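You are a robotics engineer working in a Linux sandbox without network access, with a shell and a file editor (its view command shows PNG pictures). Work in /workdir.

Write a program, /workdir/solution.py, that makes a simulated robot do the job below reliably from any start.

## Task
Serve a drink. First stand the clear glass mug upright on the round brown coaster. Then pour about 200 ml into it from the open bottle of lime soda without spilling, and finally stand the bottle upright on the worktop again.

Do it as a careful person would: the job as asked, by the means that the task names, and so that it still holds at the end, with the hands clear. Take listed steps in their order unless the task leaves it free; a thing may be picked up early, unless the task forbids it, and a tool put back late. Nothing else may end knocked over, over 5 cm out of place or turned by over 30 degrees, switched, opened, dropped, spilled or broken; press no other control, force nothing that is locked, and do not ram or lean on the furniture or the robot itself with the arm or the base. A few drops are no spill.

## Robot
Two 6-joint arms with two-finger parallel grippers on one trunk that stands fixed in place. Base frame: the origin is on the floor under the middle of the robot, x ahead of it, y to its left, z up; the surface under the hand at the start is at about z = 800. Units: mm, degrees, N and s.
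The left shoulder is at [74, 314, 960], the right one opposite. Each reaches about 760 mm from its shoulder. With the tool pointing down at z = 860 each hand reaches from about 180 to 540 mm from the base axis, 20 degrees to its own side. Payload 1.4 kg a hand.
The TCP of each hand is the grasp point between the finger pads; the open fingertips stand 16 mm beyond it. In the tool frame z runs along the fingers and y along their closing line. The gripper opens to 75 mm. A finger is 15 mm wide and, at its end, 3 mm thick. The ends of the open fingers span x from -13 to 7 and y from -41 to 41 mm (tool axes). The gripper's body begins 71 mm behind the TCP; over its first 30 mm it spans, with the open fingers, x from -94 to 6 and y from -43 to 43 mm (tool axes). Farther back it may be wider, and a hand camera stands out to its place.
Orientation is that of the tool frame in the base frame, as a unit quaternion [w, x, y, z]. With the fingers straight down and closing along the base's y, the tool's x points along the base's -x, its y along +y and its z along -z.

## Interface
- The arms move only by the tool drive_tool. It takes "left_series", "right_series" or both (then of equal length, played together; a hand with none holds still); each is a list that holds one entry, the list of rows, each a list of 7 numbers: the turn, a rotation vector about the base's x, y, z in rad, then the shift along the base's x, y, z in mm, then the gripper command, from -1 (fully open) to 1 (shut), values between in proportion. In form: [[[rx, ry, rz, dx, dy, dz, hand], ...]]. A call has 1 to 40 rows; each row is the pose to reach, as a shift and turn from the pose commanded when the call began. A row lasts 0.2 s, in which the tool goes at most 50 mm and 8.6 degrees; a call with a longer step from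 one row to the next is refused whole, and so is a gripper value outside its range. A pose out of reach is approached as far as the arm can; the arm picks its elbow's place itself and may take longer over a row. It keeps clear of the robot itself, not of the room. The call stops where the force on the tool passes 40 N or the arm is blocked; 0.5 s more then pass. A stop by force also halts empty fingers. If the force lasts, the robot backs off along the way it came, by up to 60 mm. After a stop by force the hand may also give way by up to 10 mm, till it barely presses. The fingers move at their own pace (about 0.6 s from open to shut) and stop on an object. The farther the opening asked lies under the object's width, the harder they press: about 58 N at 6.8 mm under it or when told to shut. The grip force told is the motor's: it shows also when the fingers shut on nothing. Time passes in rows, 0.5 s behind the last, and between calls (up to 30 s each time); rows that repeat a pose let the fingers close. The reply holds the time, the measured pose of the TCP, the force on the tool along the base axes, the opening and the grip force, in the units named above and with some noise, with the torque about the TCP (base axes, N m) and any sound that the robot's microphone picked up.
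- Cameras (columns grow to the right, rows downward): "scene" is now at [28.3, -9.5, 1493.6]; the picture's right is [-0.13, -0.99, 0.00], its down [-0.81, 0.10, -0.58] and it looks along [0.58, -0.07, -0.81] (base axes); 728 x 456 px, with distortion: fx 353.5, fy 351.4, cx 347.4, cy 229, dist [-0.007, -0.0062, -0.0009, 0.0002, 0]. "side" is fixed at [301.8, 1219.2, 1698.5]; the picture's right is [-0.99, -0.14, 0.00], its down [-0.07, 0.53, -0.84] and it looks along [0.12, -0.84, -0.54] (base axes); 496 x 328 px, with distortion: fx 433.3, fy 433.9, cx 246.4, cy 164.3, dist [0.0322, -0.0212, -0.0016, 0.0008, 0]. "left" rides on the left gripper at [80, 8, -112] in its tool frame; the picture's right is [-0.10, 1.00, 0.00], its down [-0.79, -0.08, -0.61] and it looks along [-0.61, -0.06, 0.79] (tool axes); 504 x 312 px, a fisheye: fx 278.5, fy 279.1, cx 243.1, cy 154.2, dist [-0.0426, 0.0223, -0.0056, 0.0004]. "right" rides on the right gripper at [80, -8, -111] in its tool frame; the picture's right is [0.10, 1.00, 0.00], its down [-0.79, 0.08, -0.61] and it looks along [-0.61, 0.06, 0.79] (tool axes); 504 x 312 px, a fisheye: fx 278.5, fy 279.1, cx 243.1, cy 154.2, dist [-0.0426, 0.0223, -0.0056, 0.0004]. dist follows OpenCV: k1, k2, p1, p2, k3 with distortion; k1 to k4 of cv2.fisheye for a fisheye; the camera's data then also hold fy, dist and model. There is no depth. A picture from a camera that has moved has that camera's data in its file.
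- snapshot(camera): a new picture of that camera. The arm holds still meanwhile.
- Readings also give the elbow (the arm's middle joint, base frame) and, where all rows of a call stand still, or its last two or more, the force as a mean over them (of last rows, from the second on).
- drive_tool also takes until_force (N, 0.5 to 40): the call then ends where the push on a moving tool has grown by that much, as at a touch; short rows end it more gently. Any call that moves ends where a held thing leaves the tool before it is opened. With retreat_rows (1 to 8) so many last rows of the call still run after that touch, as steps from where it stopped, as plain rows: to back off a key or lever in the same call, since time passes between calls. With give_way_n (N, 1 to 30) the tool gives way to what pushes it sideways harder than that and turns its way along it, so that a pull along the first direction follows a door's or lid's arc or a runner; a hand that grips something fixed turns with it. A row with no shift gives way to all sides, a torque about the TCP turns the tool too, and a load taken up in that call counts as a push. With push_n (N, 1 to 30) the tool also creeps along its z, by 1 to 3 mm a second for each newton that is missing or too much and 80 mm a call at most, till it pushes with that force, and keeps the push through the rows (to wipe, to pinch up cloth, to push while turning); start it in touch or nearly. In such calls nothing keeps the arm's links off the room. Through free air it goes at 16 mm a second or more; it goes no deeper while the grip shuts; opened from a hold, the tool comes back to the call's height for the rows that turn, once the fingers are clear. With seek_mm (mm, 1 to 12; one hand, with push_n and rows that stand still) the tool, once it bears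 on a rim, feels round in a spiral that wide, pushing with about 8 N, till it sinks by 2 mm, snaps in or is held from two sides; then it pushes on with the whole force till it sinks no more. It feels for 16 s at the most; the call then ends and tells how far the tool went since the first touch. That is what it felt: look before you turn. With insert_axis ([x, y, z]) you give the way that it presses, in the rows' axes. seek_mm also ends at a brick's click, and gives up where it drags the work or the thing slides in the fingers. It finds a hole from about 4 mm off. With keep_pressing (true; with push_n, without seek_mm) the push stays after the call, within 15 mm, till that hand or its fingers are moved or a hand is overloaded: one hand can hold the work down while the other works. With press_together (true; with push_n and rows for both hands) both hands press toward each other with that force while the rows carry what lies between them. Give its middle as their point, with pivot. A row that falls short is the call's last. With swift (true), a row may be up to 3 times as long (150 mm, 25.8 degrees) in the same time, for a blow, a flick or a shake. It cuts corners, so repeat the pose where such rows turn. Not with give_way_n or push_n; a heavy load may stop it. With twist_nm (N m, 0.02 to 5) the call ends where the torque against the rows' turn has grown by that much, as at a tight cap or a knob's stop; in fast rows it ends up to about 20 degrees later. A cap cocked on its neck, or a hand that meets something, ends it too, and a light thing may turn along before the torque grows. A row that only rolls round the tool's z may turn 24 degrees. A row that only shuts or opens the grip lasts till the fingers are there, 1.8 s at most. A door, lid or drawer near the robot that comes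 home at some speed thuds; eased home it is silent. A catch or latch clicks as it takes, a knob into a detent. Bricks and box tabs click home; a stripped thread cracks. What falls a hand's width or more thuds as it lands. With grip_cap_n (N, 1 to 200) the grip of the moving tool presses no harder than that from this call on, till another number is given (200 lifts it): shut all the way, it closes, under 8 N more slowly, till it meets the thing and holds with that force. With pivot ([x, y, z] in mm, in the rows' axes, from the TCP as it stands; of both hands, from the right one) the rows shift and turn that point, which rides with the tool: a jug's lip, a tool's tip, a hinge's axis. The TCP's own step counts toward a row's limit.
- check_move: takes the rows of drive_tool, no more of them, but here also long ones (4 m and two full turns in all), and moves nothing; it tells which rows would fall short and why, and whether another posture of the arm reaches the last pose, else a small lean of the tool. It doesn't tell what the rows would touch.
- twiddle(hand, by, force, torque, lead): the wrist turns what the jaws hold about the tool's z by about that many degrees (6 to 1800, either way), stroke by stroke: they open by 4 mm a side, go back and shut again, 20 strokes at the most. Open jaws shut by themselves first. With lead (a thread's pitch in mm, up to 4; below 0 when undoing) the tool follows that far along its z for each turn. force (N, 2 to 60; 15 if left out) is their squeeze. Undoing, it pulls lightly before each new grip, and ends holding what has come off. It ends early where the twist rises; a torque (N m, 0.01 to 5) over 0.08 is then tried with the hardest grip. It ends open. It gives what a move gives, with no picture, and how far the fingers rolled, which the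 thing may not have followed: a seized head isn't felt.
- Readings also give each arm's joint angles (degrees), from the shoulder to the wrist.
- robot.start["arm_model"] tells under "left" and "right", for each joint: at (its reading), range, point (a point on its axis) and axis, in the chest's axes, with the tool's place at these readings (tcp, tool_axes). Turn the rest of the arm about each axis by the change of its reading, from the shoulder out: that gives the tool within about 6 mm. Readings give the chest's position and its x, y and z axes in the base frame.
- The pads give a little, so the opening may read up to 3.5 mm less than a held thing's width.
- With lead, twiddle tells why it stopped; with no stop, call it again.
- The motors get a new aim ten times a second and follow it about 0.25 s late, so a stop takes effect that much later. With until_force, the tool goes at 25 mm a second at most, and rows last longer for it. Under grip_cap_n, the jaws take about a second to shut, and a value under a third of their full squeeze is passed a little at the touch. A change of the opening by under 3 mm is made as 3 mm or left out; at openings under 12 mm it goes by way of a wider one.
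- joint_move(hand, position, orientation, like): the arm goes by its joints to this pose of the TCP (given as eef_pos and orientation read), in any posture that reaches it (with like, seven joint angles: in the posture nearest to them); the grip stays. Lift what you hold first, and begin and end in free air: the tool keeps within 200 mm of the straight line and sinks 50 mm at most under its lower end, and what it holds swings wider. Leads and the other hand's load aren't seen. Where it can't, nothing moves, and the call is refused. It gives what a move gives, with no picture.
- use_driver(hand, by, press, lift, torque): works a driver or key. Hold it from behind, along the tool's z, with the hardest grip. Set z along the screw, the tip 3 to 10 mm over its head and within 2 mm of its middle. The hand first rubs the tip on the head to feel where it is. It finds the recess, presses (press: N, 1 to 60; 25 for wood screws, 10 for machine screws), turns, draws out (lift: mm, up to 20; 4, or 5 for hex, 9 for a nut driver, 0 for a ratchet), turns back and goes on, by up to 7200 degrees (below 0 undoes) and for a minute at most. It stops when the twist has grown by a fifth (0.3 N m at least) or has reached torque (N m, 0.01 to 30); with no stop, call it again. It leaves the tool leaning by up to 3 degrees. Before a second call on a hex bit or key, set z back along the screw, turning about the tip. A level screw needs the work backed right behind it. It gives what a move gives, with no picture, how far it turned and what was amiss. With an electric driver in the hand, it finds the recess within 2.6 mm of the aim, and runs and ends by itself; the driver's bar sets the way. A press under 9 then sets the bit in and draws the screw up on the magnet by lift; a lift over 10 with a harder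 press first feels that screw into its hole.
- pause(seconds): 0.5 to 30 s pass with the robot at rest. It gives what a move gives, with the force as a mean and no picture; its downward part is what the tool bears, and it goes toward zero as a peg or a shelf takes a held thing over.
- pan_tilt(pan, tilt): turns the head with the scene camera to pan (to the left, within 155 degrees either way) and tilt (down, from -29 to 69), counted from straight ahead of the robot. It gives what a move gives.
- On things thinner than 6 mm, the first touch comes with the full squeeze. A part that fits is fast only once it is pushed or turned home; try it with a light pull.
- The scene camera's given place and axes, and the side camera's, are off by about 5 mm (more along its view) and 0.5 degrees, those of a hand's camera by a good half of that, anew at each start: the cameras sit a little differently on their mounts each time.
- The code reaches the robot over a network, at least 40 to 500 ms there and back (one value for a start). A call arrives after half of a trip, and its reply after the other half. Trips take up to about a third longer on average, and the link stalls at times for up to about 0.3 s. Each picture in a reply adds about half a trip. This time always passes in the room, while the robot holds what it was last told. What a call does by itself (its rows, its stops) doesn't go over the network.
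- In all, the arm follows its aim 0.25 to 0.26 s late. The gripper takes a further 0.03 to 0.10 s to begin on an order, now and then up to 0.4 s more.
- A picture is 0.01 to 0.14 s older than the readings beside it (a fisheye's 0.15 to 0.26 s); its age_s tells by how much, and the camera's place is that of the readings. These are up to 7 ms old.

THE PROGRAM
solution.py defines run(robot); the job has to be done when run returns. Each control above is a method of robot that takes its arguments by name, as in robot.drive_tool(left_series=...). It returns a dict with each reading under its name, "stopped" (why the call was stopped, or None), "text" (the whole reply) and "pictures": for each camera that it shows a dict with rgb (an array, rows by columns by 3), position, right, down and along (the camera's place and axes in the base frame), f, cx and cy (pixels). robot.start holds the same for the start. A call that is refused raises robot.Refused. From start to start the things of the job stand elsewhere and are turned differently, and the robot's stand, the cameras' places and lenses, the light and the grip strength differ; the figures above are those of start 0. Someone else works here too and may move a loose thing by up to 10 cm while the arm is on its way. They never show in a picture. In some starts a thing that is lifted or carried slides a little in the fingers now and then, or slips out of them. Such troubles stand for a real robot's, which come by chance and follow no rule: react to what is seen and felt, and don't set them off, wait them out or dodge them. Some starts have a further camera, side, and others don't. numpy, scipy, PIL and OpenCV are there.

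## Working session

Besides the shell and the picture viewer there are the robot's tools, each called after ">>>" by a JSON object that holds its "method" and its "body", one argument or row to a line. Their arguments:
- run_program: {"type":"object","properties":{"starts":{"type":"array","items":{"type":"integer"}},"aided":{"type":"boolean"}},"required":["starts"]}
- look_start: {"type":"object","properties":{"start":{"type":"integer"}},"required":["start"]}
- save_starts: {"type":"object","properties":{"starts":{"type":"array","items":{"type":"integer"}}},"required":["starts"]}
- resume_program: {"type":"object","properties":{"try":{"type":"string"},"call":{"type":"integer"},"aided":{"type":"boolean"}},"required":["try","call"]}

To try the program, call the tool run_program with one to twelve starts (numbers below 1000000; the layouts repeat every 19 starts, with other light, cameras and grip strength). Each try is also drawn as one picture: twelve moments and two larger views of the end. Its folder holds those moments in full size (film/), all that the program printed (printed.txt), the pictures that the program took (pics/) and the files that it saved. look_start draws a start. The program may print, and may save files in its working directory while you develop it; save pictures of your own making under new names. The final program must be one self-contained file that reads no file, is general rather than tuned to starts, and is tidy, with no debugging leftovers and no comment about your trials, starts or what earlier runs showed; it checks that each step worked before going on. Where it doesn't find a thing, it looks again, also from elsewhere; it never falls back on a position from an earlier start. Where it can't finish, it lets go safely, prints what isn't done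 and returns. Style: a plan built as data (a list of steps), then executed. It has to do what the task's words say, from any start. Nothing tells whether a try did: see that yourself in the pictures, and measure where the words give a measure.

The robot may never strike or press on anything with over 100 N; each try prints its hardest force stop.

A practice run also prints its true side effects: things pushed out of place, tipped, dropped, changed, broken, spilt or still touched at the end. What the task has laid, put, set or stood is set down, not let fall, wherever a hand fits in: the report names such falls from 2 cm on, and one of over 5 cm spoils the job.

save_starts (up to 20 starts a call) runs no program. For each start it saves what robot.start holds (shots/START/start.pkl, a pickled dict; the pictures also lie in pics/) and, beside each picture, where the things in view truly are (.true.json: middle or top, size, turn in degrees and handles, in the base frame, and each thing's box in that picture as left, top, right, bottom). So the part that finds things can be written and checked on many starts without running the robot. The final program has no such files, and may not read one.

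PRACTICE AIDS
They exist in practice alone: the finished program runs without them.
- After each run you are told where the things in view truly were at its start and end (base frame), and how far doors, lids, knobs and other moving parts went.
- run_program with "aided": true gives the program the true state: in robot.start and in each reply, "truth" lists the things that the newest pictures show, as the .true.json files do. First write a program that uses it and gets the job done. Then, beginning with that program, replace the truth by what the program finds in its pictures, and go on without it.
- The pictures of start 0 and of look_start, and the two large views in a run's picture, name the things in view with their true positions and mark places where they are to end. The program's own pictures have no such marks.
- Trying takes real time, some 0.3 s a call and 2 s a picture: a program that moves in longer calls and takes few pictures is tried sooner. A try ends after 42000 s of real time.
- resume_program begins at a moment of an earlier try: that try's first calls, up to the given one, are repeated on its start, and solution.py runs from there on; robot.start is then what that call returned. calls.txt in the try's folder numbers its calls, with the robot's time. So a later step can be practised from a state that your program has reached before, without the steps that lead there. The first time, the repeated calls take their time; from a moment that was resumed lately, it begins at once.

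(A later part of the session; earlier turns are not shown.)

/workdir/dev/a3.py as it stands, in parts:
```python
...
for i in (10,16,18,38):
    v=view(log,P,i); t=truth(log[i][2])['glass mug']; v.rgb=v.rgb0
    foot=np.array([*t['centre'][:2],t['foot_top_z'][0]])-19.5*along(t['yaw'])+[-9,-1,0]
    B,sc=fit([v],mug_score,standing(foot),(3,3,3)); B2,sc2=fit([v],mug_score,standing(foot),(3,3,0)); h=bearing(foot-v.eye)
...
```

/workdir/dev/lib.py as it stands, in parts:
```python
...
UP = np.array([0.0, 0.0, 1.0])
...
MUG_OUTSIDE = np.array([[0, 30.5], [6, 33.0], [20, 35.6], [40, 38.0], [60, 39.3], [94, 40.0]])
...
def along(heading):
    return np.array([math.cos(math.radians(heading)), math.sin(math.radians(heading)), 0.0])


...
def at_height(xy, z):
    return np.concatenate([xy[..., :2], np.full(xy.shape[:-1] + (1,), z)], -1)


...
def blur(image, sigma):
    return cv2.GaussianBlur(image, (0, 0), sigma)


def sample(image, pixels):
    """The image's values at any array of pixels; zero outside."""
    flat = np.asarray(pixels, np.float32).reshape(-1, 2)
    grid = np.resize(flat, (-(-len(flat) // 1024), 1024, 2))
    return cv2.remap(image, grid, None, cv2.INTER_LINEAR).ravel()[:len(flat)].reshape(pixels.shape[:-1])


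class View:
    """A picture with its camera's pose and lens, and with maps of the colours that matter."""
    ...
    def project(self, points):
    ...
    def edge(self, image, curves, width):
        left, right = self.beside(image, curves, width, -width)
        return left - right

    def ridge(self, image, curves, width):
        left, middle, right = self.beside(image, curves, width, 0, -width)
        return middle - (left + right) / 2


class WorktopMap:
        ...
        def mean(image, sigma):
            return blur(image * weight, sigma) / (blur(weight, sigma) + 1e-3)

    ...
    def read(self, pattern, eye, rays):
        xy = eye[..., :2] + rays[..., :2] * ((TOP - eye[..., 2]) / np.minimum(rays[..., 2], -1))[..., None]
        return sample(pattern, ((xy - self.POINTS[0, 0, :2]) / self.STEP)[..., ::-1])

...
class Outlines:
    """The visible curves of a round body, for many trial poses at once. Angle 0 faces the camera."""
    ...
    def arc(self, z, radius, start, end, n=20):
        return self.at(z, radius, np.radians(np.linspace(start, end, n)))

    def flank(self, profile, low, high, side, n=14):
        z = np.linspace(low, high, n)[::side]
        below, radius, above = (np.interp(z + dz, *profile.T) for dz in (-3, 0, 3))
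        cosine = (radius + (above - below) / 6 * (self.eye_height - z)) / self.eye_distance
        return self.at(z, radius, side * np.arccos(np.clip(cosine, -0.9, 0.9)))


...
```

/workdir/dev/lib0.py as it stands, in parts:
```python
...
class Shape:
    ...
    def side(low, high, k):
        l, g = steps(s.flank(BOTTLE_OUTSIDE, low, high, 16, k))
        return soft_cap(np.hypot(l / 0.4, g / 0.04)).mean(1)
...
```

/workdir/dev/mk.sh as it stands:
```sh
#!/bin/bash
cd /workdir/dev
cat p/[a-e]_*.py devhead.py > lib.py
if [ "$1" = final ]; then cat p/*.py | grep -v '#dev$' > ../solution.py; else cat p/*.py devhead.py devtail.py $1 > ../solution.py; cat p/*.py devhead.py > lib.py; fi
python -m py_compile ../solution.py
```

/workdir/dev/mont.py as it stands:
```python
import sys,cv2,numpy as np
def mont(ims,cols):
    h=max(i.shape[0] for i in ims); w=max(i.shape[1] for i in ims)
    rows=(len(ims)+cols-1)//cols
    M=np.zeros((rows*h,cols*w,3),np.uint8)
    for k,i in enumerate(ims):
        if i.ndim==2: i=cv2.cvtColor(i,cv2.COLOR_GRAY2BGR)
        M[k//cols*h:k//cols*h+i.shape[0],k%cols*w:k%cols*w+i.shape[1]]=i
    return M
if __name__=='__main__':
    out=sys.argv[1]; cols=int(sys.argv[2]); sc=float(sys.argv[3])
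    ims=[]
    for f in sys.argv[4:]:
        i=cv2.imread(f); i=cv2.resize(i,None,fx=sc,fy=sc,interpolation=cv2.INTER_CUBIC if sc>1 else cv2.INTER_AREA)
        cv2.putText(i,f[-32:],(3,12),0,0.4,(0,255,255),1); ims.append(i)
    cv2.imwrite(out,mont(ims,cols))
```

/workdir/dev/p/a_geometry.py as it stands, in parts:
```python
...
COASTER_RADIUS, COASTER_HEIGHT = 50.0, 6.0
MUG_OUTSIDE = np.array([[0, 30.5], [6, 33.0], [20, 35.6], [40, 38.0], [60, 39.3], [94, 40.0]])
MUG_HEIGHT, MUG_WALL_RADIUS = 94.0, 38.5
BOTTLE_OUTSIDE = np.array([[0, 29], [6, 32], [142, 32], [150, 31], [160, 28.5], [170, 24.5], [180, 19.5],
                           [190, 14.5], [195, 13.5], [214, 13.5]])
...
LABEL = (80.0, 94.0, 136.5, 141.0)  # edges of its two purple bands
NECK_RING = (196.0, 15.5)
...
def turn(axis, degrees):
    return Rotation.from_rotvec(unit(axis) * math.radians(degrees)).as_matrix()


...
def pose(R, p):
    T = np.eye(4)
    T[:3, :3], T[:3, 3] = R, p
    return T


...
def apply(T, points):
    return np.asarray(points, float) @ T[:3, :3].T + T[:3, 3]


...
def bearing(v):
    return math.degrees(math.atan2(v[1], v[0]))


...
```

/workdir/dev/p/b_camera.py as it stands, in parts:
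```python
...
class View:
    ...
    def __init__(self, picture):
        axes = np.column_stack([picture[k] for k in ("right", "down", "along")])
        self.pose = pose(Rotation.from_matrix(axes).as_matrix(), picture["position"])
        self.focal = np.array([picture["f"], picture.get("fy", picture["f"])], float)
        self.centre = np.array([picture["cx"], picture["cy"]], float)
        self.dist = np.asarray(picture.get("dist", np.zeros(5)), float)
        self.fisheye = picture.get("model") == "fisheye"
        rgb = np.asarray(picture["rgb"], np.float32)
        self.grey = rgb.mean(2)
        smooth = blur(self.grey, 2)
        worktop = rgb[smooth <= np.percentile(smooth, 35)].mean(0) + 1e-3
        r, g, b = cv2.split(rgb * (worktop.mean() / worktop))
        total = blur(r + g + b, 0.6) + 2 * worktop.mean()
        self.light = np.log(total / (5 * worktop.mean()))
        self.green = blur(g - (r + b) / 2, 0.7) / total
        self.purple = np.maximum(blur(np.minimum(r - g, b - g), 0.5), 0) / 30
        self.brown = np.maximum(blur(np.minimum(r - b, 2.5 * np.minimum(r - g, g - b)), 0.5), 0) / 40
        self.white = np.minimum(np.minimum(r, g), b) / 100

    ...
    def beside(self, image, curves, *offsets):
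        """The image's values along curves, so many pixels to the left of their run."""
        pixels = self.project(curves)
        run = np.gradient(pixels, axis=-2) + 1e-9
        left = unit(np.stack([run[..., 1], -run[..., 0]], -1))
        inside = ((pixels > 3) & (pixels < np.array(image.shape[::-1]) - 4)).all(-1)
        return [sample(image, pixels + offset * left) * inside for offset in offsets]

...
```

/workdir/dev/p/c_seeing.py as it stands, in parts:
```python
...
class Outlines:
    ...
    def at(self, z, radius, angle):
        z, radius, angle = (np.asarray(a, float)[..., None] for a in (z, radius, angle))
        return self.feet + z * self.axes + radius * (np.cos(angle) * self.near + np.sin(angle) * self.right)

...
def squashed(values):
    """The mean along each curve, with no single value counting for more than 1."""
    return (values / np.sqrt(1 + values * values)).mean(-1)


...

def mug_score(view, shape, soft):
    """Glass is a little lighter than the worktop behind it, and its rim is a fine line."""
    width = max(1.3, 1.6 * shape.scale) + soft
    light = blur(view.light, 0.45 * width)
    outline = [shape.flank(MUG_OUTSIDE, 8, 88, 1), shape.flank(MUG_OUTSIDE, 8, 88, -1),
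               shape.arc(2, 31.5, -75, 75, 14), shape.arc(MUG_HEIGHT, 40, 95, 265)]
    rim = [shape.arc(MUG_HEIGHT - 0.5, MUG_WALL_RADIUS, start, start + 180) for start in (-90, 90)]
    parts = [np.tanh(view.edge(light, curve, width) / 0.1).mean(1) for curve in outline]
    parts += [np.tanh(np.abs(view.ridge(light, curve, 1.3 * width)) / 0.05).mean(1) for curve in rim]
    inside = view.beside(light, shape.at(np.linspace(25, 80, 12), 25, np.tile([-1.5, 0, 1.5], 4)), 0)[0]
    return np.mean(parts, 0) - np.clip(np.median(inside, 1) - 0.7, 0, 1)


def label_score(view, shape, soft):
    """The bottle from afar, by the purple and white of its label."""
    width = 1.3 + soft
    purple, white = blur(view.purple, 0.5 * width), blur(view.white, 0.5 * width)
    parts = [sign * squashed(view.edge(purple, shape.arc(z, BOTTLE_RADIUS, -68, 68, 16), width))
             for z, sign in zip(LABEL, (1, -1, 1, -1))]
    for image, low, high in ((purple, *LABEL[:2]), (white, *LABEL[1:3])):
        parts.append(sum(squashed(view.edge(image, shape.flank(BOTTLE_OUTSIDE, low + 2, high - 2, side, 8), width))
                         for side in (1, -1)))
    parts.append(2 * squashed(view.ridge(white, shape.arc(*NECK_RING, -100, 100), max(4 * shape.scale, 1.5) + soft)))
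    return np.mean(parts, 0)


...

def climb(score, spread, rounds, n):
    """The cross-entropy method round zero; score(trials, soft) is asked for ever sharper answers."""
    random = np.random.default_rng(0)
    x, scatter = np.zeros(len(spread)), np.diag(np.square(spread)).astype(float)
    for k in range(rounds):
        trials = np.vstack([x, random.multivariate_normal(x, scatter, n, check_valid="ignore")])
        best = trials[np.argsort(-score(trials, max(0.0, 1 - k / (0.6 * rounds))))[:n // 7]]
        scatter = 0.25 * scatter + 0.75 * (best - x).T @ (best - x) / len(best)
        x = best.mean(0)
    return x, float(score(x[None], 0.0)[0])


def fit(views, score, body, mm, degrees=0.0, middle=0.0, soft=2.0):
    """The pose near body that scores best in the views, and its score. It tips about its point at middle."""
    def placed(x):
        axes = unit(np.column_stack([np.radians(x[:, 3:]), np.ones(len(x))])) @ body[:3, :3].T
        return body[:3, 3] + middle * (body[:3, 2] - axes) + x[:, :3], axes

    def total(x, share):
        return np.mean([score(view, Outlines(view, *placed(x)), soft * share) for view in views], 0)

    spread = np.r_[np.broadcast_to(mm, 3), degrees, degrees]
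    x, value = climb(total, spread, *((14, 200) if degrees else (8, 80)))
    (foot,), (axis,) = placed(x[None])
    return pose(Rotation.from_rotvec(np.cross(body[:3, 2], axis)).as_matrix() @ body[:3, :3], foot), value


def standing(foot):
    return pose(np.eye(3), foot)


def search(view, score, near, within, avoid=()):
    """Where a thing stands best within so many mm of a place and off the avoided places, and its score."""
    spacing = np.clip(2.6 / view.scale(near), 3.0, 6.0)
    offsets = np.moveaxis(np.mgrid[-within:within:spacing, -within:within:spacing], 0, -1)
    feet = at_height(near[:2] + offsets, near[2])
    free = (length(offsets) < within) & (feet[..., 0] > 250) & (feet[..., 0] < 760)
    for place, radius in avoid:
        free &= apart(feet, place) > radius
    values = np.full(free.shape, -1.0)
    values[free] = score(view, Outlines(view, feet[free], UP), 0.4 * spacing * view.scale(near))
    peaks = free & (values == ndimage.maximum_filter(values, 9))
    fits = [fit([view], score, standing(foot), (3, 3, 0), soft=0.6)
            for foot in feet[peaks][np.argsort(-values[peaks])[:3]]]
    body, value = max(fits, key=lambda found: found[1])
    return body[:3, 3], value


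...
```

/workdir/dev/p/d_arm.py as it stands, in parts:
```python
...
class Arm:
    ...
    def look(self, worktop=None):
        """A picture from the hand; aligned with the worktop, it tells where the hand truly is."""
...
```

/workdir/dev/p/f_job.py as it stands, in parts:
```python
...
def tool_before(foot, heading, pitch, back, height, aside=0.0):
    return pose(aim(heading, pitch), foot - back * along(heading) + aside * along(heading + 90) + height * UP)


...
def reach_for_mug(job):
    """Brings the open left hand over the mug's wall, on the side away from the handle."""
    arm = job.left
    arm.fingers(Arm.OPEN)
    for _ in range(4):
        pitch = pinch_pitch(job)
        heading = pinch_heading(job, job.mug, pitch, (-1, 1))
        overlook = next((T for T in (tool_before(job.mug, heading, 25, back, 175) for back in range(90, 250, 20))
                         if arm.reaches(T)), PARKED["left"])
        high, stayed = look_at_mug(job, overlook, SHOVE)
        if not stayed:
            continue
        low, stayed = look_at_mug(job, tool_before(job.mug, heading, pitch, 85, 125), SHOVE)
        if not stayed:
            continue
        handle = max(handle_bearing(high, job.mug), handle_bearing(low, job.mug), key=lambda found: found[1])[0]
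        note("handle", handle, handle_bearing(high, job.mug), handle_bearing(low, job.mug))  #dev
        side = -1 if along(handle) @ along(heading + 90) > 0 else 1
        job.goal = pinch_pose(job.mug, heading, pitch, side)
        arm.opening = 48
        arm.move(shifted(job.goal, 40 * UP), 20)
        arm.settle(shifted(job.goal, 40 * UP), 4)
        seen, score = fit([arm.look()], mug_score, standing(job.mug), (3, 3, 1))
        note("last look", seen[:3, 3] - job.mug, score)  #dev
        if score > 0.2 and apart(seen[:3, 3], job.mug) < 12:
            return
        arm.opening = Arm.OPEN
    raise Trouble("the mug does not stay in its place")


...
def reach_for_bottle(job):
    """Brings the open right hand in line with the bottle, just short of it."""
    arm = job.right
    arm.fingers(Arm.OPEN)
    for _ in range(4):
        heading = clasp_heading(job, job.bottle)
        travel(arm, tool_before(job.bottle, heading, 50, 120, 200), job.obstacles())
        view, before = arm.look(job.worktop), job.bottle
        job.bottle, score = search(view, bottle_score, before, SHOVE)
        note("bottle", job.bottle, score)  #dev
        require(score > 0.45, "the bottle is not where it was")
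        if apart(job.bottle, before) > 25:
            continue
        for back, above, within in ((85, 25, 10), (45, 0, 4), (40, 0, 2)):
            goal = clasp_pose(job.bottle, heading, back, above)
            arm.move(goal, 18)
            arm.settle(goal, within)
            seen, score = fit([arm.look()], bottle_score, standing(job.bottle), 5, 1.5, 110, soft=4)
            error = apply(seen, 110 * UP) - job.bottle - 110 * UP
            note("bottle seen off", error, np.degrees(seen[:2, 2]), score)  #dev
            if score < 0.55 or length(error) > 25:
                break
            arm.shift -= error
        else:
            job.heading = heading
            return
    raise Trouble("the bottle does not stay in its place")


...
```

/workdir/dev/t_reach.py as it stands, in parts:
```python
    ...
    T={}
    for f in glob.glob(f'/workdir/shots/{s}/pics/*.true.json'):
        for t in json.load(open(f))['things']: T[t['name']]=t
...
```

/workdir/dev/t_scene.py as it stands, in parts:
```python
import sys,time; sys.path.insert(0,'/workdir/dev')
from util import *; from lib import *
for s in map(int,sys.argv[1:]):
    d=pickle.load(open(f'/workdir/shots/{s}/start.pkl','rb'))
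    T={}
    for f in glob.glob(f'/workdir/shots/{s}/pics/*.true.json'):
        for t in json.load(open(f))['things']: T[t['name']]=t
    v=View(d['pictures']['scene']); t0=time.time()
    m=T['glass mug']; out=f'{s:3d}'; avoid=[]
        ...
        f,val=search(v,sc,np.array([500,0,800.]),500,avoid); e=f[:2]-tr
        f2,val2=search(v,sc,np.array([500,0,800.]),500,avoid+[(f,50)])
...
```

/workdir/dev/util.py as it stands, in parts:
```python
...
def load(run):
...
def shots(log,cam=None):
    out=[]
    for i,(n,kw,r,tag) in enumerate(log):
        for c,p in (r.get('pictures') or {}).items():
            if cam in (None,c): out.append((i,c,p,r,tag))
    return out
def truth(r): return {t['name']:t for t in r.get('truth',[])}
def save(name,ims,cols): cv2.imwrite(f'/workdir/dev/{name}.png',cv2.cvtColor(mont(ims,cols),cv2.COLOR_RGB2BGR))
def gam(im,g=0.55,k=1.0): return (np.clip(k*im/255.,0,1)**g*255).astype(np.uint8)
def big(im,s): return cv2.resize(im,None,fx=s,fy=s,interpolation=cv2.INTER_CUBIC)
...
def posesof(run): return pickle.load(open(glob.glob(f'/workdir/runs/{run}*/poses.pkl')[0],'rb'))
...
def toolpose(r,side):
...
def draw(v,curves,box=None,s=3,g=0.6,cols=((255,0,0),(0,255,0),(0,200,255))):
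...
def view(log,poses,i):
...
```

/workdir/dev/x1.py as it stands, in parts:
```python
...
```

View /workdir/dev/m1.png

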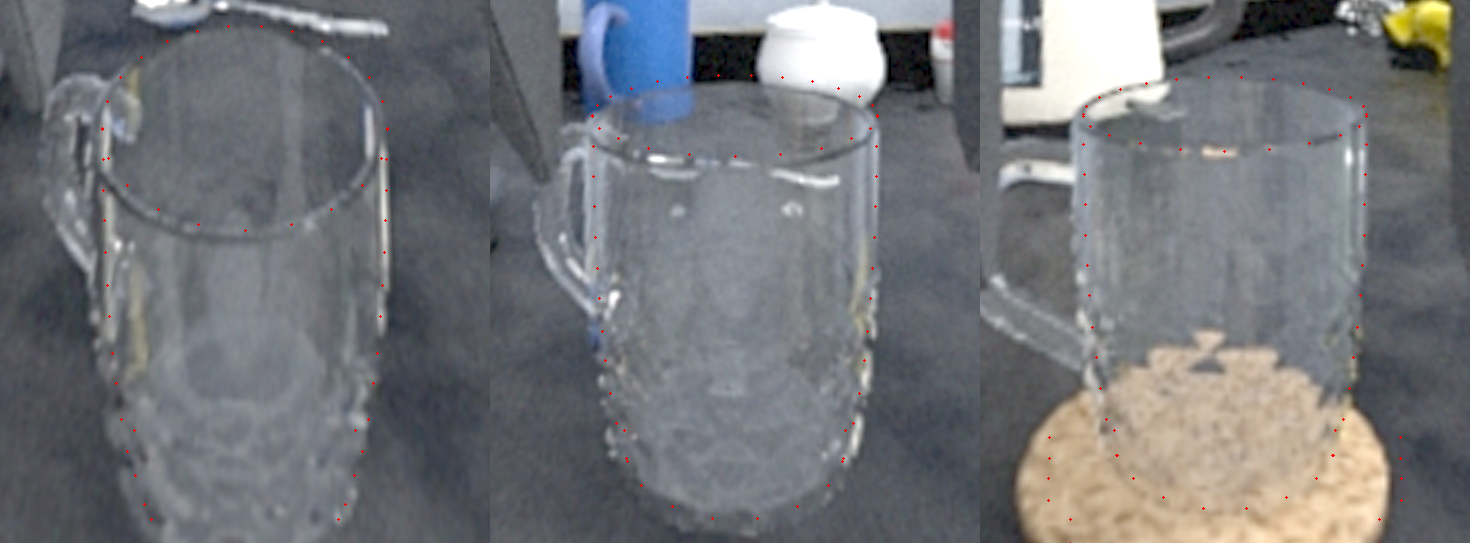

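```bash
cd /workdir/dev; cat > a4.py <<'E'
from util import *; from lib import *
log=load('006'); P=posesof('006')
# radial profile of the mug's outline, from edge response against radius
for i in (10,16,18):
    v=view(log,P,i); t=truth(log[i][2])['glass mug']
    foot=np.array([*t['centre'][:2],t['foot_top_z'][0]])-19.5*along(t['yaw'])+[-9,-1,0]
    s=Outlines(v,foot[None],UP); light=blur(v.light,0.5); out=[]
    for lo,hi in ((2,10),(10,22),(22,36),(36,50),(50,70),(70,90)):
        ds=np.arange(-3,5,0.25); e=[]
        for k in (1,-1):
            r=[np.tanh(v.edge(light,s.flank(MUG_OUTSIDE+[0,d],lo,hi,k),1.3)/0.3).mean() for d in ds]; e.append(ds[np.argmax(r)])
        out.append((round(float(np.interp((lo+hi)/2,*MUG_OUTSIDE.T)+np.mean(e)),1),float(e[0]-e[1])/2))
    zs=np.arange(88,99,0.25)
    near=zs[np.argmax([np.abs(v.ridge(light,s.arc(z,38.5,-50,50),2)).mean() for z in zs])]
    far=zs[np.argmax([np.tanh(v.edge(light,s.arc(z,40,130,230),1.3)/.3).mean() for z in zs])]
    rs=np.arange(26,38,.25); base=rs[np.argmax([np.tanh(v.edge(light,s.arc(2,r,-50,50),1.3)/.3).mean() for r in rs])]
    print(i,out,'rim near',near,'far',far,'base',base)
ims=[]
for i in (60,66):
    ims.append(big(gam(log[i][2]['pictures']['scene']['rgb'][130:270,270:450],0.6),3))
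save('m1',ims,2)
E
python a4.py
```

```text
10 [(32.0, 1.5), (35.7, -0.875), (37.7, -1.5), (38.7, -0.25), (39.9, 0.625), (40.0, 0.25)] rim near 92.5 far 93.25 base 31.5
16 [(35.4, -1.625), (36.7, -2.125), (38.7, -1.75), (41.1, -1.875), (40.2, 0.375), (40.1, -0.125)] rim near 90.75 far 93.0 base 33.0
18 [(35.6, -0.625), (37.4, -0.25), (38.8, -0.125), (41.1, -1.125), (41.3, -1.0), (41.7, -1.25)] rim near 91.25 far 89.5 base 29.5
```

View /workdir/dev/m1.png

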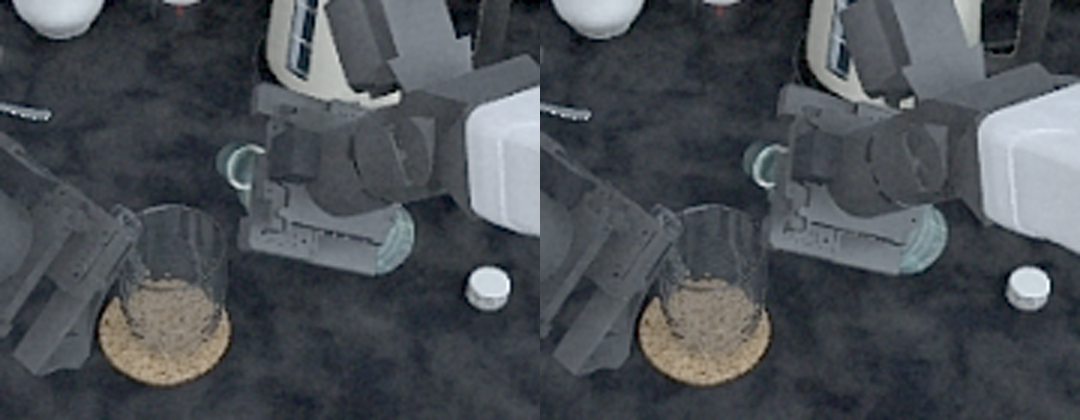

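```bash
cd /workdir/dev; cat >> util.py <<'E'
def sub(f,a,b):
    s=open(f).read(); assert s.count(a)==1,(f,a,s.count(a)); open(f,'w').write(s.replace(a,b))
def between(f,a,b,new):
    s=open(f).read(); i=s.index(a); k=s.index(b,i) if b else len(s); open(f,'w').write(s[:i]+new+s[k:])
E
python - <<'E'
from util import *
sub('p/a_geometry.py',"[[0, 30.5], [6, 33.0], [20, 35.6], [40, 38.0], [60, 39.3], [94, 40.0]]","[[0, 31.5], [6, 34.0], [16, 36.6], [29, 38.4], [43, 39.9], [94, 40.2]]")
f='p/c_seeing.py'
sub(f,"shape.arc(2, 31.5, -75, 75, 14), shape.arc(MUG_HEIGHT, 40, 95, 265)]","shape.arc(2, 32.2, -75, 75, 14), shape.arc(MUG_HEIGHT - 1, 40, 95, 265)]")
sub(f,"MUG_HEIGHT - 0.5, MUG_WALL_RADIUS","MUG_HEIGHT - 1.5, MUG_WALL_RADIUS")
sub(f,'''def fit(views, score, body, mm, degrees=0.0, middle=0.0, soft=2.0):
    """The pose near body that scores best in the views, and its score. It tips about its point at middle."""''','''def fit(clues, body, mm, degrees=0.0, middle=0.0, soft=2.0):
    """The pose near body that does best by all (view, score) clues, and its score. It tips about middle."""''')
sub(f,"soft * share) for view in views], 0)","soft * share) for view, score in clues], 0)")
sub(f,"fit([view], score, standing(foot)","fit([(view, score)], standing(foot)")
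sub(f,"def climb(",'''def ring_score(view, shape, soft):
    """The white ring on the bottle's neck, seen from the mouth's side."""
    width = max(2.6 * shape.scale, 1.5) + soft
    ring = shape.arc(NECK_RING[0], NECK_RING[1] - 0.7, 0, 350, 36)
    return squashed(view.ridge(blur(view.white, 0.3 * width), ring, width) / 0.25)


def climb(''')
f='p/f_job.py'
sub(f,"fit([arm.look()], mug_score, ","fit([(arm.look(), mug_score)], ")
sub(f,"fit([arm.look()], bottle_score, ","fit([(arm.look(), bottle_score)], ")
E
./mk.sh x1.py; cat > a2.py <<'E'
from util import *; from lib import *
log=load('006'); P=posesof('006'); st=log[0][2]
mount=np.linalg.inv(toolpose(st,'right'))@View(st['pictures']['right']).pose
held0=np.linalg.inv(tool_before(np.zeros(3),0,74,-2,98))
def curves(v,B):
    s=Outlines(v,B[None,:3,3],B[:3,2])
    return [s.arc(z,32.2,-70,70,10) for z in LABEL]+[s.flank(BOTTLE_OUTSIDE,5,212,k,20) for k in(1,-1)]+[s.arc(196,15.5,0,360,14),s.arc(214,13,0,360,10)]
ims=[]; off=np.array([-9,-1,0.])
for i in (59,65,77,123):
    v=view(log,P,i); H=v.pose@np.linalg.inv(mount); t=truth(log[i][2])['bottle of lime soda']
    sc_,L=view(log,P,i+1),view(log,P,i+2)
    m=truth(log[i+2][2])['glass mug']; foot=np.array([*m['centre'][:2],806])-19.5*along(m['yaw'])+off
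    print('mug',[(fit(c,standing(foot),s)[0][:3,3]-foot).round(1) for c,s in (([(L,mug_score)],(3,3,0)),([(sc_,mug_score)],(3,3,0)),([(L,mug_score),(sc_,mug_score)],(3,3,2)))])
    G0=held0@pose(turn([0,1,0],-8),[0,0,0]); G0[:3,3]+=apply(held0,98*UP)-apply(G0,98*UP)
    for nm,cl in (('L',[(L,bottle_score)]),('L+ring',[(L,bottle_score),(L,ring_score)]),('L+ring+S',[(L,bottle_score),(L,ring_score),(sc_,ring_score)]),('all',[(L,bottle_score),(L,ring_score),(sc_,ring_score),(v,bottle_score)])):
        B,sc=fit(cl,H@G0,5,3,150,soft=4); G=np.linalg.inv(H)@B
        print(i,'%-9s %.2f'%(nm,sc),'grip pt',apply(G,98*UP).round(1),'axis',np.degrees(np.arcsin(G[1:3,2])).round(1),'| centre err',(apply(B,107*UP)-t['centre']-off).round(1),'tilt %.1f'%np.degrees(np.arccos(B[2,2])),t['tilt'],'dir %.0f'%bearing(B[:3,2]),'mouth',(apply(B,214*UP)-foot).round(1))
        if nm=='L+ring+S': ims.append(draw(L,[curves(L,B)],(170,100,300,270),2.5)); 
save('m1',ims,4)
E
python a2.py
```

```text
mug [array([3. , 1.2, 0. ]), array([ 7.1, -7.4,  0. ]), array([ 4.8, -0.5,  4.8])]
59 L         0.73 grip pt [ 8.3 -2.1 -5.2] axis [ -2.9 -28.3] | centre err [ 2.  -3.7 -0.2] tilt 38.6 41 dir 126 mouth [-11.2 -51.7 201.5]
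59 L+ring    0.73 grip pt [ 9.1 -2.2 -5.1] axis [ -3.5 -28.8] | centre err [ 2.4 -4.4 -0.5] tilt 37.8 41 dir 126 mouth [-10.1 -53.3 202. ]
59 L+ring+S  0.55 grip pt [ 3.1  0.9 -5.2] axis [ -2.2 -27.4] | centre err [-1.8  1.1  0.6] tilt 39.8 41 dir 125 mouth [-15.7 -45.3 200.9]
59 all       0.46 grip pt [ 3.5 -1.5 -4. ] axis [ -1.2 -28.3] | centre err [0.7 1.1 0.8] tilt 39.9 41 dir 128 mouth [-15.4 -46.7 200.9]
mug [array([10.6, -7.1,  0. ]), array([ 7.7, -7.5,  0. ]), array([ 4.6, -0.9,  4.9])]
65 L         0.58 grip pt [10.  -3.8 -4.5] axis [ -3.7 -28.8] | centre err [ 2.8 -3.7 -0.8] tilt 38.6 42 dir 123 mouth [  1.2 -42.9 190.9]
65 L+ring    0.65 grip pt [12.1 -4.5 -4.2] axis [ -4.5 -29.1] | centre err [ 4.  -5.4 -1.5] tilt 37.8 42 dir 122 mouth [  3.5 -45.4 191.1]
65 L+ring+S  0.46 grip pt [ 4.7  0.  -5.2] axis [ -3.1 -27.7] | centre err [-1.9  1.1  0.1] tilt 39.8 42 dir 122 mouth [ -3.8 -36.3 190.4]
65 all       0.42 grip pt [ 5.2 -2.7 -5.7] axis [ -1.5 -27.4] | centre err [0.2 0.3 1.4] tilt 41.2 42 dir 124 mouth [ -4.1 -36.2 189.9]
mug [array([ 9.7, -6.8,  0. ]), array([13.7,  3.4,  0. ]), array([ 4.5, -0.6,  4.9])]
77 L         0.52 grip pt [ 5.3 -0.5 -5.4] axis [ -2.2 -28. ] | centre err [-1.   1.3  0.8] tilt 59.5 61 dir 122 mouth [ -7.5 -31.  171.1]
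77 L+ring    0.59 grip pt [24.8 -5.5  0.9] axis [ -3.2 -29.4] | centre err [ 12.  -14.8  -3.7] tilt 57.8 61 dir 122 mouth [  6.2 -48.6 169.4]
77 L+ring+S  0.38 grip pt [ 6.8 -0.2 -4.8] axis [ -1.5 -27.6] | centre err [-0.5  0.1 -0.2] tilt 60.3 61 dir 123 mouth [ -8.  -31.9 168.8]
77 all       0.33 grip pt [ 6.5 -2.2 -3.8] axis [ -0.3 -28.1] | centre err [1.3 0.9 0.1] tilt 60.6 61 dir 124 mouth [ -8.3 -32.2 168.6]
mug [array([ 6. , -5.1,  0. ]), array([ 12.8, -10.4,   0. ]), array([14.9, -9.8, -3.8])]
123 L         0.30 grip pt [7.4 0.2 0.6] axis [ -7.6 -32. ] | centre err [ 3.  -1.4 -1.4] tilt 69.5 78 dir 119 mouth [ -2.4 -22.2 158.1]
123 L+ring    0.21 grip pt [14.5 -5.2  5.3] axis [  1.1 -23.3] | centre err [11.3 -5.9 -2.7] tilt 81.8 78 dir 121 mouth [ -0.1 -23.7 134.5]
123 L+ring+S  0.20 grip pt [-0.3  3.1 -5.1] axis [ -8.1 -30.4] | centre err [-4.7  4.8 -0. ] tilt 70.5 78 dir 118 mouth [ -8.2 -14.2 157.7]
123 all       0.27 grip pt [ 2.2 -0.9 -1.6] axis [ -1.2 -27.8] | centre err [ 0.4  3.9 -1.1] tilt 76.8 78 dir 122 mouth [-11.2 -16.  145.3]
```

View /workdir/dev/m1.png

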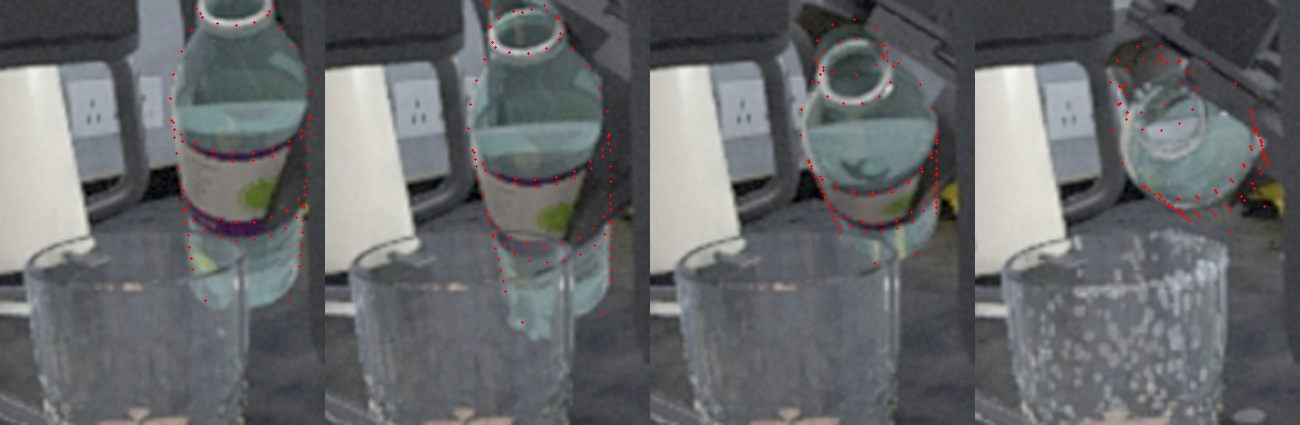

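```bash
cd /workdir/dev; python - <<'E'
from util import *
sub('p/b_camera.py',"        self.white =","        self.tan = 40 * self.brown / total\n        self.white =")
between('p/c_seeing.py',"def mug_score","def label_score",'''def mug_score(view, shape, soft):
    """Glass is a little lighter than the worktop behind it and paler than the coaster; its rim is a fine line."""
    width = max(1.3, 1.6 * shape.scale) + soft
    light, tan = blur(view.light, 0.45 * width), blur(view.tan, 0.45 * width)
    parts = []
    for curve in (shape.flank(MUG_OUTSIDE, 8, 88, 1), shape.flank(MUG_OUTSIDE, 8, 88, -1),
                  shape.arc(2, 32.2, -75, 75, 14), shape.arc(MUG_HEIGHT - 1, 40, 95, 265)):
        within, without = view.beside(tan, curve, width, -width)
        on_coaster = np.clip(np.maximum(within, without) / 0.04 - 0.5, 0, 1)
        parts.append((on_coaster * np.tanh((without - within) / 0.03)
                      + (1 - on_coaster) * np.tanh(view.edge(light, curve, width) / 0.1)).mean(1))
    for start in (-90, 90):
        rim = shape.arc(MUG_HEIGHT - 1.5, MUG_WALL_RADIUS, start, start + 180)
        parts.append(np.tanh(np.abs(view.ridge(light, rim, 1.3 * width)) / 0.05).mean(1))
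    inside = view.beside(light, shape.at(np.linspace(50, 85, 12), 25, np.tile([-1.5, 3.1, 1.5], 4)), 0)[0]
    return np.mean(parts, 0) - np.clip(np.median(inside, 1) - 0.8, 0, 1)


''')
E
./mk.sh x1.py; cat > a3.py <<'E'
from util import *; from lib import *
log=load('006'); P=posesof('006'); off=np.array([-9,-1,0.])
for i in (6,10,16,18,20,38,60,61,66,67,78,79,124,125):
    v=view(log,P,i); t=truth(log[i][2])['glass mug']
    foot=np.array([*t['centre'][:2],t['foot_top_z'][0]])-19.5*along(t['yaw'])+off
    B,sc=fit([(v,mug_score)],standing(foot),(3,3,0)); f2,s2=search(v,mug_score,foot+[9,-7,0],45)
    line=f"{i} {'L' if v.fisheye else 'S'} {(B[:3,3]-foot).round(1)} {sc:.2f} search {(f2-foot).round(1)} {s2:.2f}"
    if v.fisheye and i>60: line+=' joint '+str((fit([(v,mug_score),(pv,mug_score)],standing(foot),(3,3,2))[0][:3,3]-foot).round(1))
    pv=v; print(line)
E
python a3.py; python t_scene.py $(seq 0 18) | cut -c1-4,81-
```

```text
6 S [-0.6  6.8  0. ] 0.70 search [2.4 9.2 0. ] 0.77
10 L [0.4 0.3 0. ] 0.75 search [0.5 0.3 0. ] 0.75
16 L [-0.1  1.2  0. ] 0.75 search [-0.   1.1  0. ] 0.75
18 L [-3.3  1.7  0. ] 0.73 search [-3.3  1.7  0. ] 0.73
20 L [-3.9 -1.3  0. ] 0.58 search [-3.8 -1.3  0. ] 0.58
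38 L [2.6 3.2 0. ] 0.70 search [2.6 3.2 0. ] 0.70
60 S [1.5 0.6 0. ] 0.70 search [1.6 0.5 0. ] 0.70
61 L [2.7 1.4 0. ] 0.74 search [2.7 1.4 0. ] 0.74 joint [2.2 1.8 0.1]
66 S [1.4 1.5 0. ] 0.66 search [1.5 1.4 0. ] 0.66
67 L [ 5.7 -2.6  0. ] 0.67 search [2.6 1.2 0. ] 0.70 joint [2.2 1.6 0.1]
78 S [3.3 1.1 0. ] 0.72 search [4.2 1.2 0. ] 0.72
79 L [1.8 1.  0. ] 0.72 search [1.7 1.  0. ] 0.72 joint [ 1.7  0.8 -0. ]
124 S [3.7 4.3 0. ] 0.68 search [3.7 4.3 0. ] 0.68
125 L [ 2.5 -2.7  0. ] 0.78 search [ 2.5 -2.7  0. ] 0.78 joint [-2.1  2.7  4. ]
  0    3.8   13.0 s 0.76 2nd 0.58 [ 542. -196.] handle   78 0.64 true   87 1.8s
  1    1.8    8.3 s 0.67 2nd 0.56 [ 583. -396.] handle   78 0.53 true   59 1.8s
  2    0.8    3.3 s 0.79 2nd 0.48 [ 675. -184.] handle  -84 0.56 true  -94 1.9s
  3    0.5    6.7 s 0.80 2nd 0.59 [563. 398.] handle  132 0.62 true  135 1.9s
  4   -4.5   -0.3 s 0.77 2nd 0.58 [532. 389.] handle  -96 0.62 true  -91 1.7s
  5   81.5 -395.5 s 0.70 2nd 0.68 [529. 236.] handle -168 0.59 true -156 1.6s
  6    4.7    1.6 s 0.82 2nd 0.57 [570. 382.] handle  174 0.35 true   39 1.7s
  7   -1.6    7.2 s 0.70 2nd 0.65 [ 640. -166.] handle  -36 0.53 true  -48 1.6s
  8    2.5   -2.5 s 0.75 2nd 0.57 [554. 385.] handle  -84 0.66 true  -75 1.7s
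  9    4.9    1.1 s 0.82 2nd 0.60 [ 571. -349.] handle   12 0.35 true   12 1.6s
 10   -3.9   -4.2 s 0.56 2nd 0.54 [ 598. -446.] handle  -78 0.75 true  -71 1.6s
 11    3.1    3.7 s 0.69 2nd 0.49 [ 624. -410.] handle   96 0.74 true  103 1.7s
 12   10.2   -3.7 s 0.75 2nd 0.47 [642. -87.] handle  -42 0.57 true  -42 1.9s
 13    6.3    5.4 s 0.73 2nd 0.67 [588. 402.] handle  -36 0.81 true  -41 1.7s
 14    0.1    8.5 s 0.76 2nd 0.54 [515. 294.] handle   78 0.66 true   86 1.6s
 15   -2.9   -2.3 s 0.89 2nd 0.59 [421. 238.] handle -138 0.45 true -142 1.8s
 16    3.0    3.6 s 0.81 2nd 0.58 [ 605. -306.] handle   60 0.57 true   71 1.7s
 17    0.5    6.0 s 0.67 2nd 0.51 [ 436. -438.] handle -120 0.78 true -128 1.9s
 18    0.4   -1.7 s 0.81 2nd 0.54 [560. 378.] handle -114 0.72 true -102 1.8s
```

```bash
cd /workdir/dev; python - <<'E'
from util import *; from lib import *
for s in range(0,19,2):
    d=pickle.load(open(f'/workdir/shots/{s}/start.pkl','rb')); v=View(d['pictures']['scene'])
    f,val=search(v,coaster_score,np.array([500,0,800.]),470)
    g=np.moveaxis(np.mgrid[-25:25:2,-25:25:2],0,-1); tan=blur(v.tan,0.6)
    print(s,np.percentile(sample(tan,v.project(at_height(f[:2]+g,806))),[10,50]).round(3),np.percentile(sample(tan,v.project(at_height(f[:2]+2*g+[110,30],800))),[50,90,99]).round(3),end=' | ')
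log=load('006'); P=posesof('006'); v=view(log,P,38); tan=blur(v.tan,0.6)
print('\nthrough glass',sample(tan,v.project(np.array([[541,75,806.],[551,75,806],[531,85,806],[510,105,806]]))))
E
```

```text
0 [0.19 0.2 ] [0.   0.   0.01] | 2 [0.19 0.2 ] [0.   0.   0.04] | 4 [0.19 0.2 ] [0.   0.   0.01] | 6 [0.19 0.2 ] [0.   0.   0.01] | 8 [0.21 0.22] [0.   0.   0.01] | 10 [0.2  0.21] [0.   0.   0.01] | 12 [0.2  0.21] [0.   0.01 0.01] | 14 [0.19 0.2 ] [0.   0.   0.03] | 16 [0.19 0.2 ] [0.   0.   0.01] | 18 [0.2  0.21] [0.   0.01 0.02] | 
through glass [0.15 0.15 0.15 0.21]
```

```bash
cd /workdir/dev; cat > a5.py <<'E'
from util import *; from lib import *
data=[]
for s in range(19):
    if s in(5,10): continue
    d=pickle.load(open(f'/workdir/shots/{s}/start.pkl','rb')); T={}
    for f in glob.glob(f'/workdir/shots/{s}/pics/*.true.json'):
        for t in json.load(open(f))['things']: T[t['name']]=t
    v=View(d['pictures']['scene']); c=np.array(T['coaster']['centre']); f,val=search(v,coaster_score,at_height(c,800),30); m=T['glass mug']
    data.append((v,at_height(np.array(m['centre'])-19.5*along(m['yaw'])+f-c,800)))
ds=np.arange(-5,6.1,1)
def prof(fn): 
    return np.mean([[fn(v,Outlines(v,f[None],UP),d,blur(v.light,0.58)).mean() for d in ds] for v,f in data],0).round(2)
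E_=lambda v,l,c: np.tanh(v.edge(l,c,1.3)/0.1)
print(ds)
for lo,hi in ((5,20),(20,45),(45,88)):
  for k in (1,-1): print('flank',lo,k,prof(lambda v,s,d,l:E_(v,l,s.flank(MUG_OUTSIDE+[0,d],lo,hi,k))))
print('base',prof(lambda v,s,d,l:E_(v,l,s.arc(2,32.2+d,-75,75))))
print('far',prof(lambda v,s,d,l:E_(v,l,s.arc(93,40+d,95,265))))
for a in (-90,90):
  print('rim',a,prof(lambda v,s,d,l:np.tanh(np.abs(v.ridge(l,s.arc(92.5,38.5+d,a,a+180),1.7))/0.05)))
  print('  signed',prof(lambda v,s,d,l:np.tanh(v.ridge(l,s.arc(92.5,38.5+d,a,a+180),1.7)/0.05)))
print('inside',[round(float(np.median(v.beside(v.light,Outlines(v,f[None],UP).at(np.linspace(50, 85, 12), 25, np.tile([-1.5, 3.1, 1.5], 4)), 0)[0])),2) for v,f in data])
E
python a5.py
```

```text
[-5. -4. -3. -2. -1.  0.  1.  2.  3.  4.  5.  6.]
flank 5 1 [0.71 0.76 0.81 0.84 0.84 0.83 0.8  0.75 0.68 0.57 0.44 0.3 ]
flank 5 -1 [0.79 0.84 0.9  0.96 0.98 0.99 0.97 0.94 0.89 0.8  0.66 0.42]
flank 20 1 [0.77 0.84 0.87 0.87 0.84 0.79 0.74 0.66 0.57 0.48 0.32 0.15]
flank 20 -1 [0.8  0.88 0.92 0.95 0.97 0.98 0.97 0.94 0.88 0.78 0.65 0.49]
flank 45 1 [0.41 0.49 0.55 0.59 0.61 0.59 0.55 0.52 0.48 0.42 0.34 0.26]
flank 45 -1 [0.28 0.41 0.52 0.63 0.71 0.75 0.73 0.7  0.67 0.64 0.54 0.39]
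base [0.81 0.88 0.91 0.93 0.95 0.94 0.93 0.89 0.84 0.75 0.62 0.45]
far [0.14 0.22 0.32 0.43 0.53 0.64 0.71 0.74 0.75 0.71 0.64 0.54]
rim -90 [0.61 0.6  0.61 0.63 0.62 0.65 0.65 0.64 0.61 0.61 0.62 0.62]
  signed [-0.23 -0.2  -0.1  -0.04  0.05  0.14  0.18  0.19  0.16  0.13  0.11  0.04]
rim 90 [0.54 0.57 0.62 0.67 0.69 0.7  0.69 0.68 0.67 0.7  0.71 0.71]
  signed [ 0.06  0.14  0.25  0.34  0.41  0.44  0.43  0.34  0.18 -0.   -0.15 -0.26]
inside [0.32, 0.45, 0.44, 0.26, 0.45, 0.39, 0.55, 0.54, 0.26, 0.53, 0.44, 0.23, 0.45, 0.57, 0.28, 0.31, 0.42]
```

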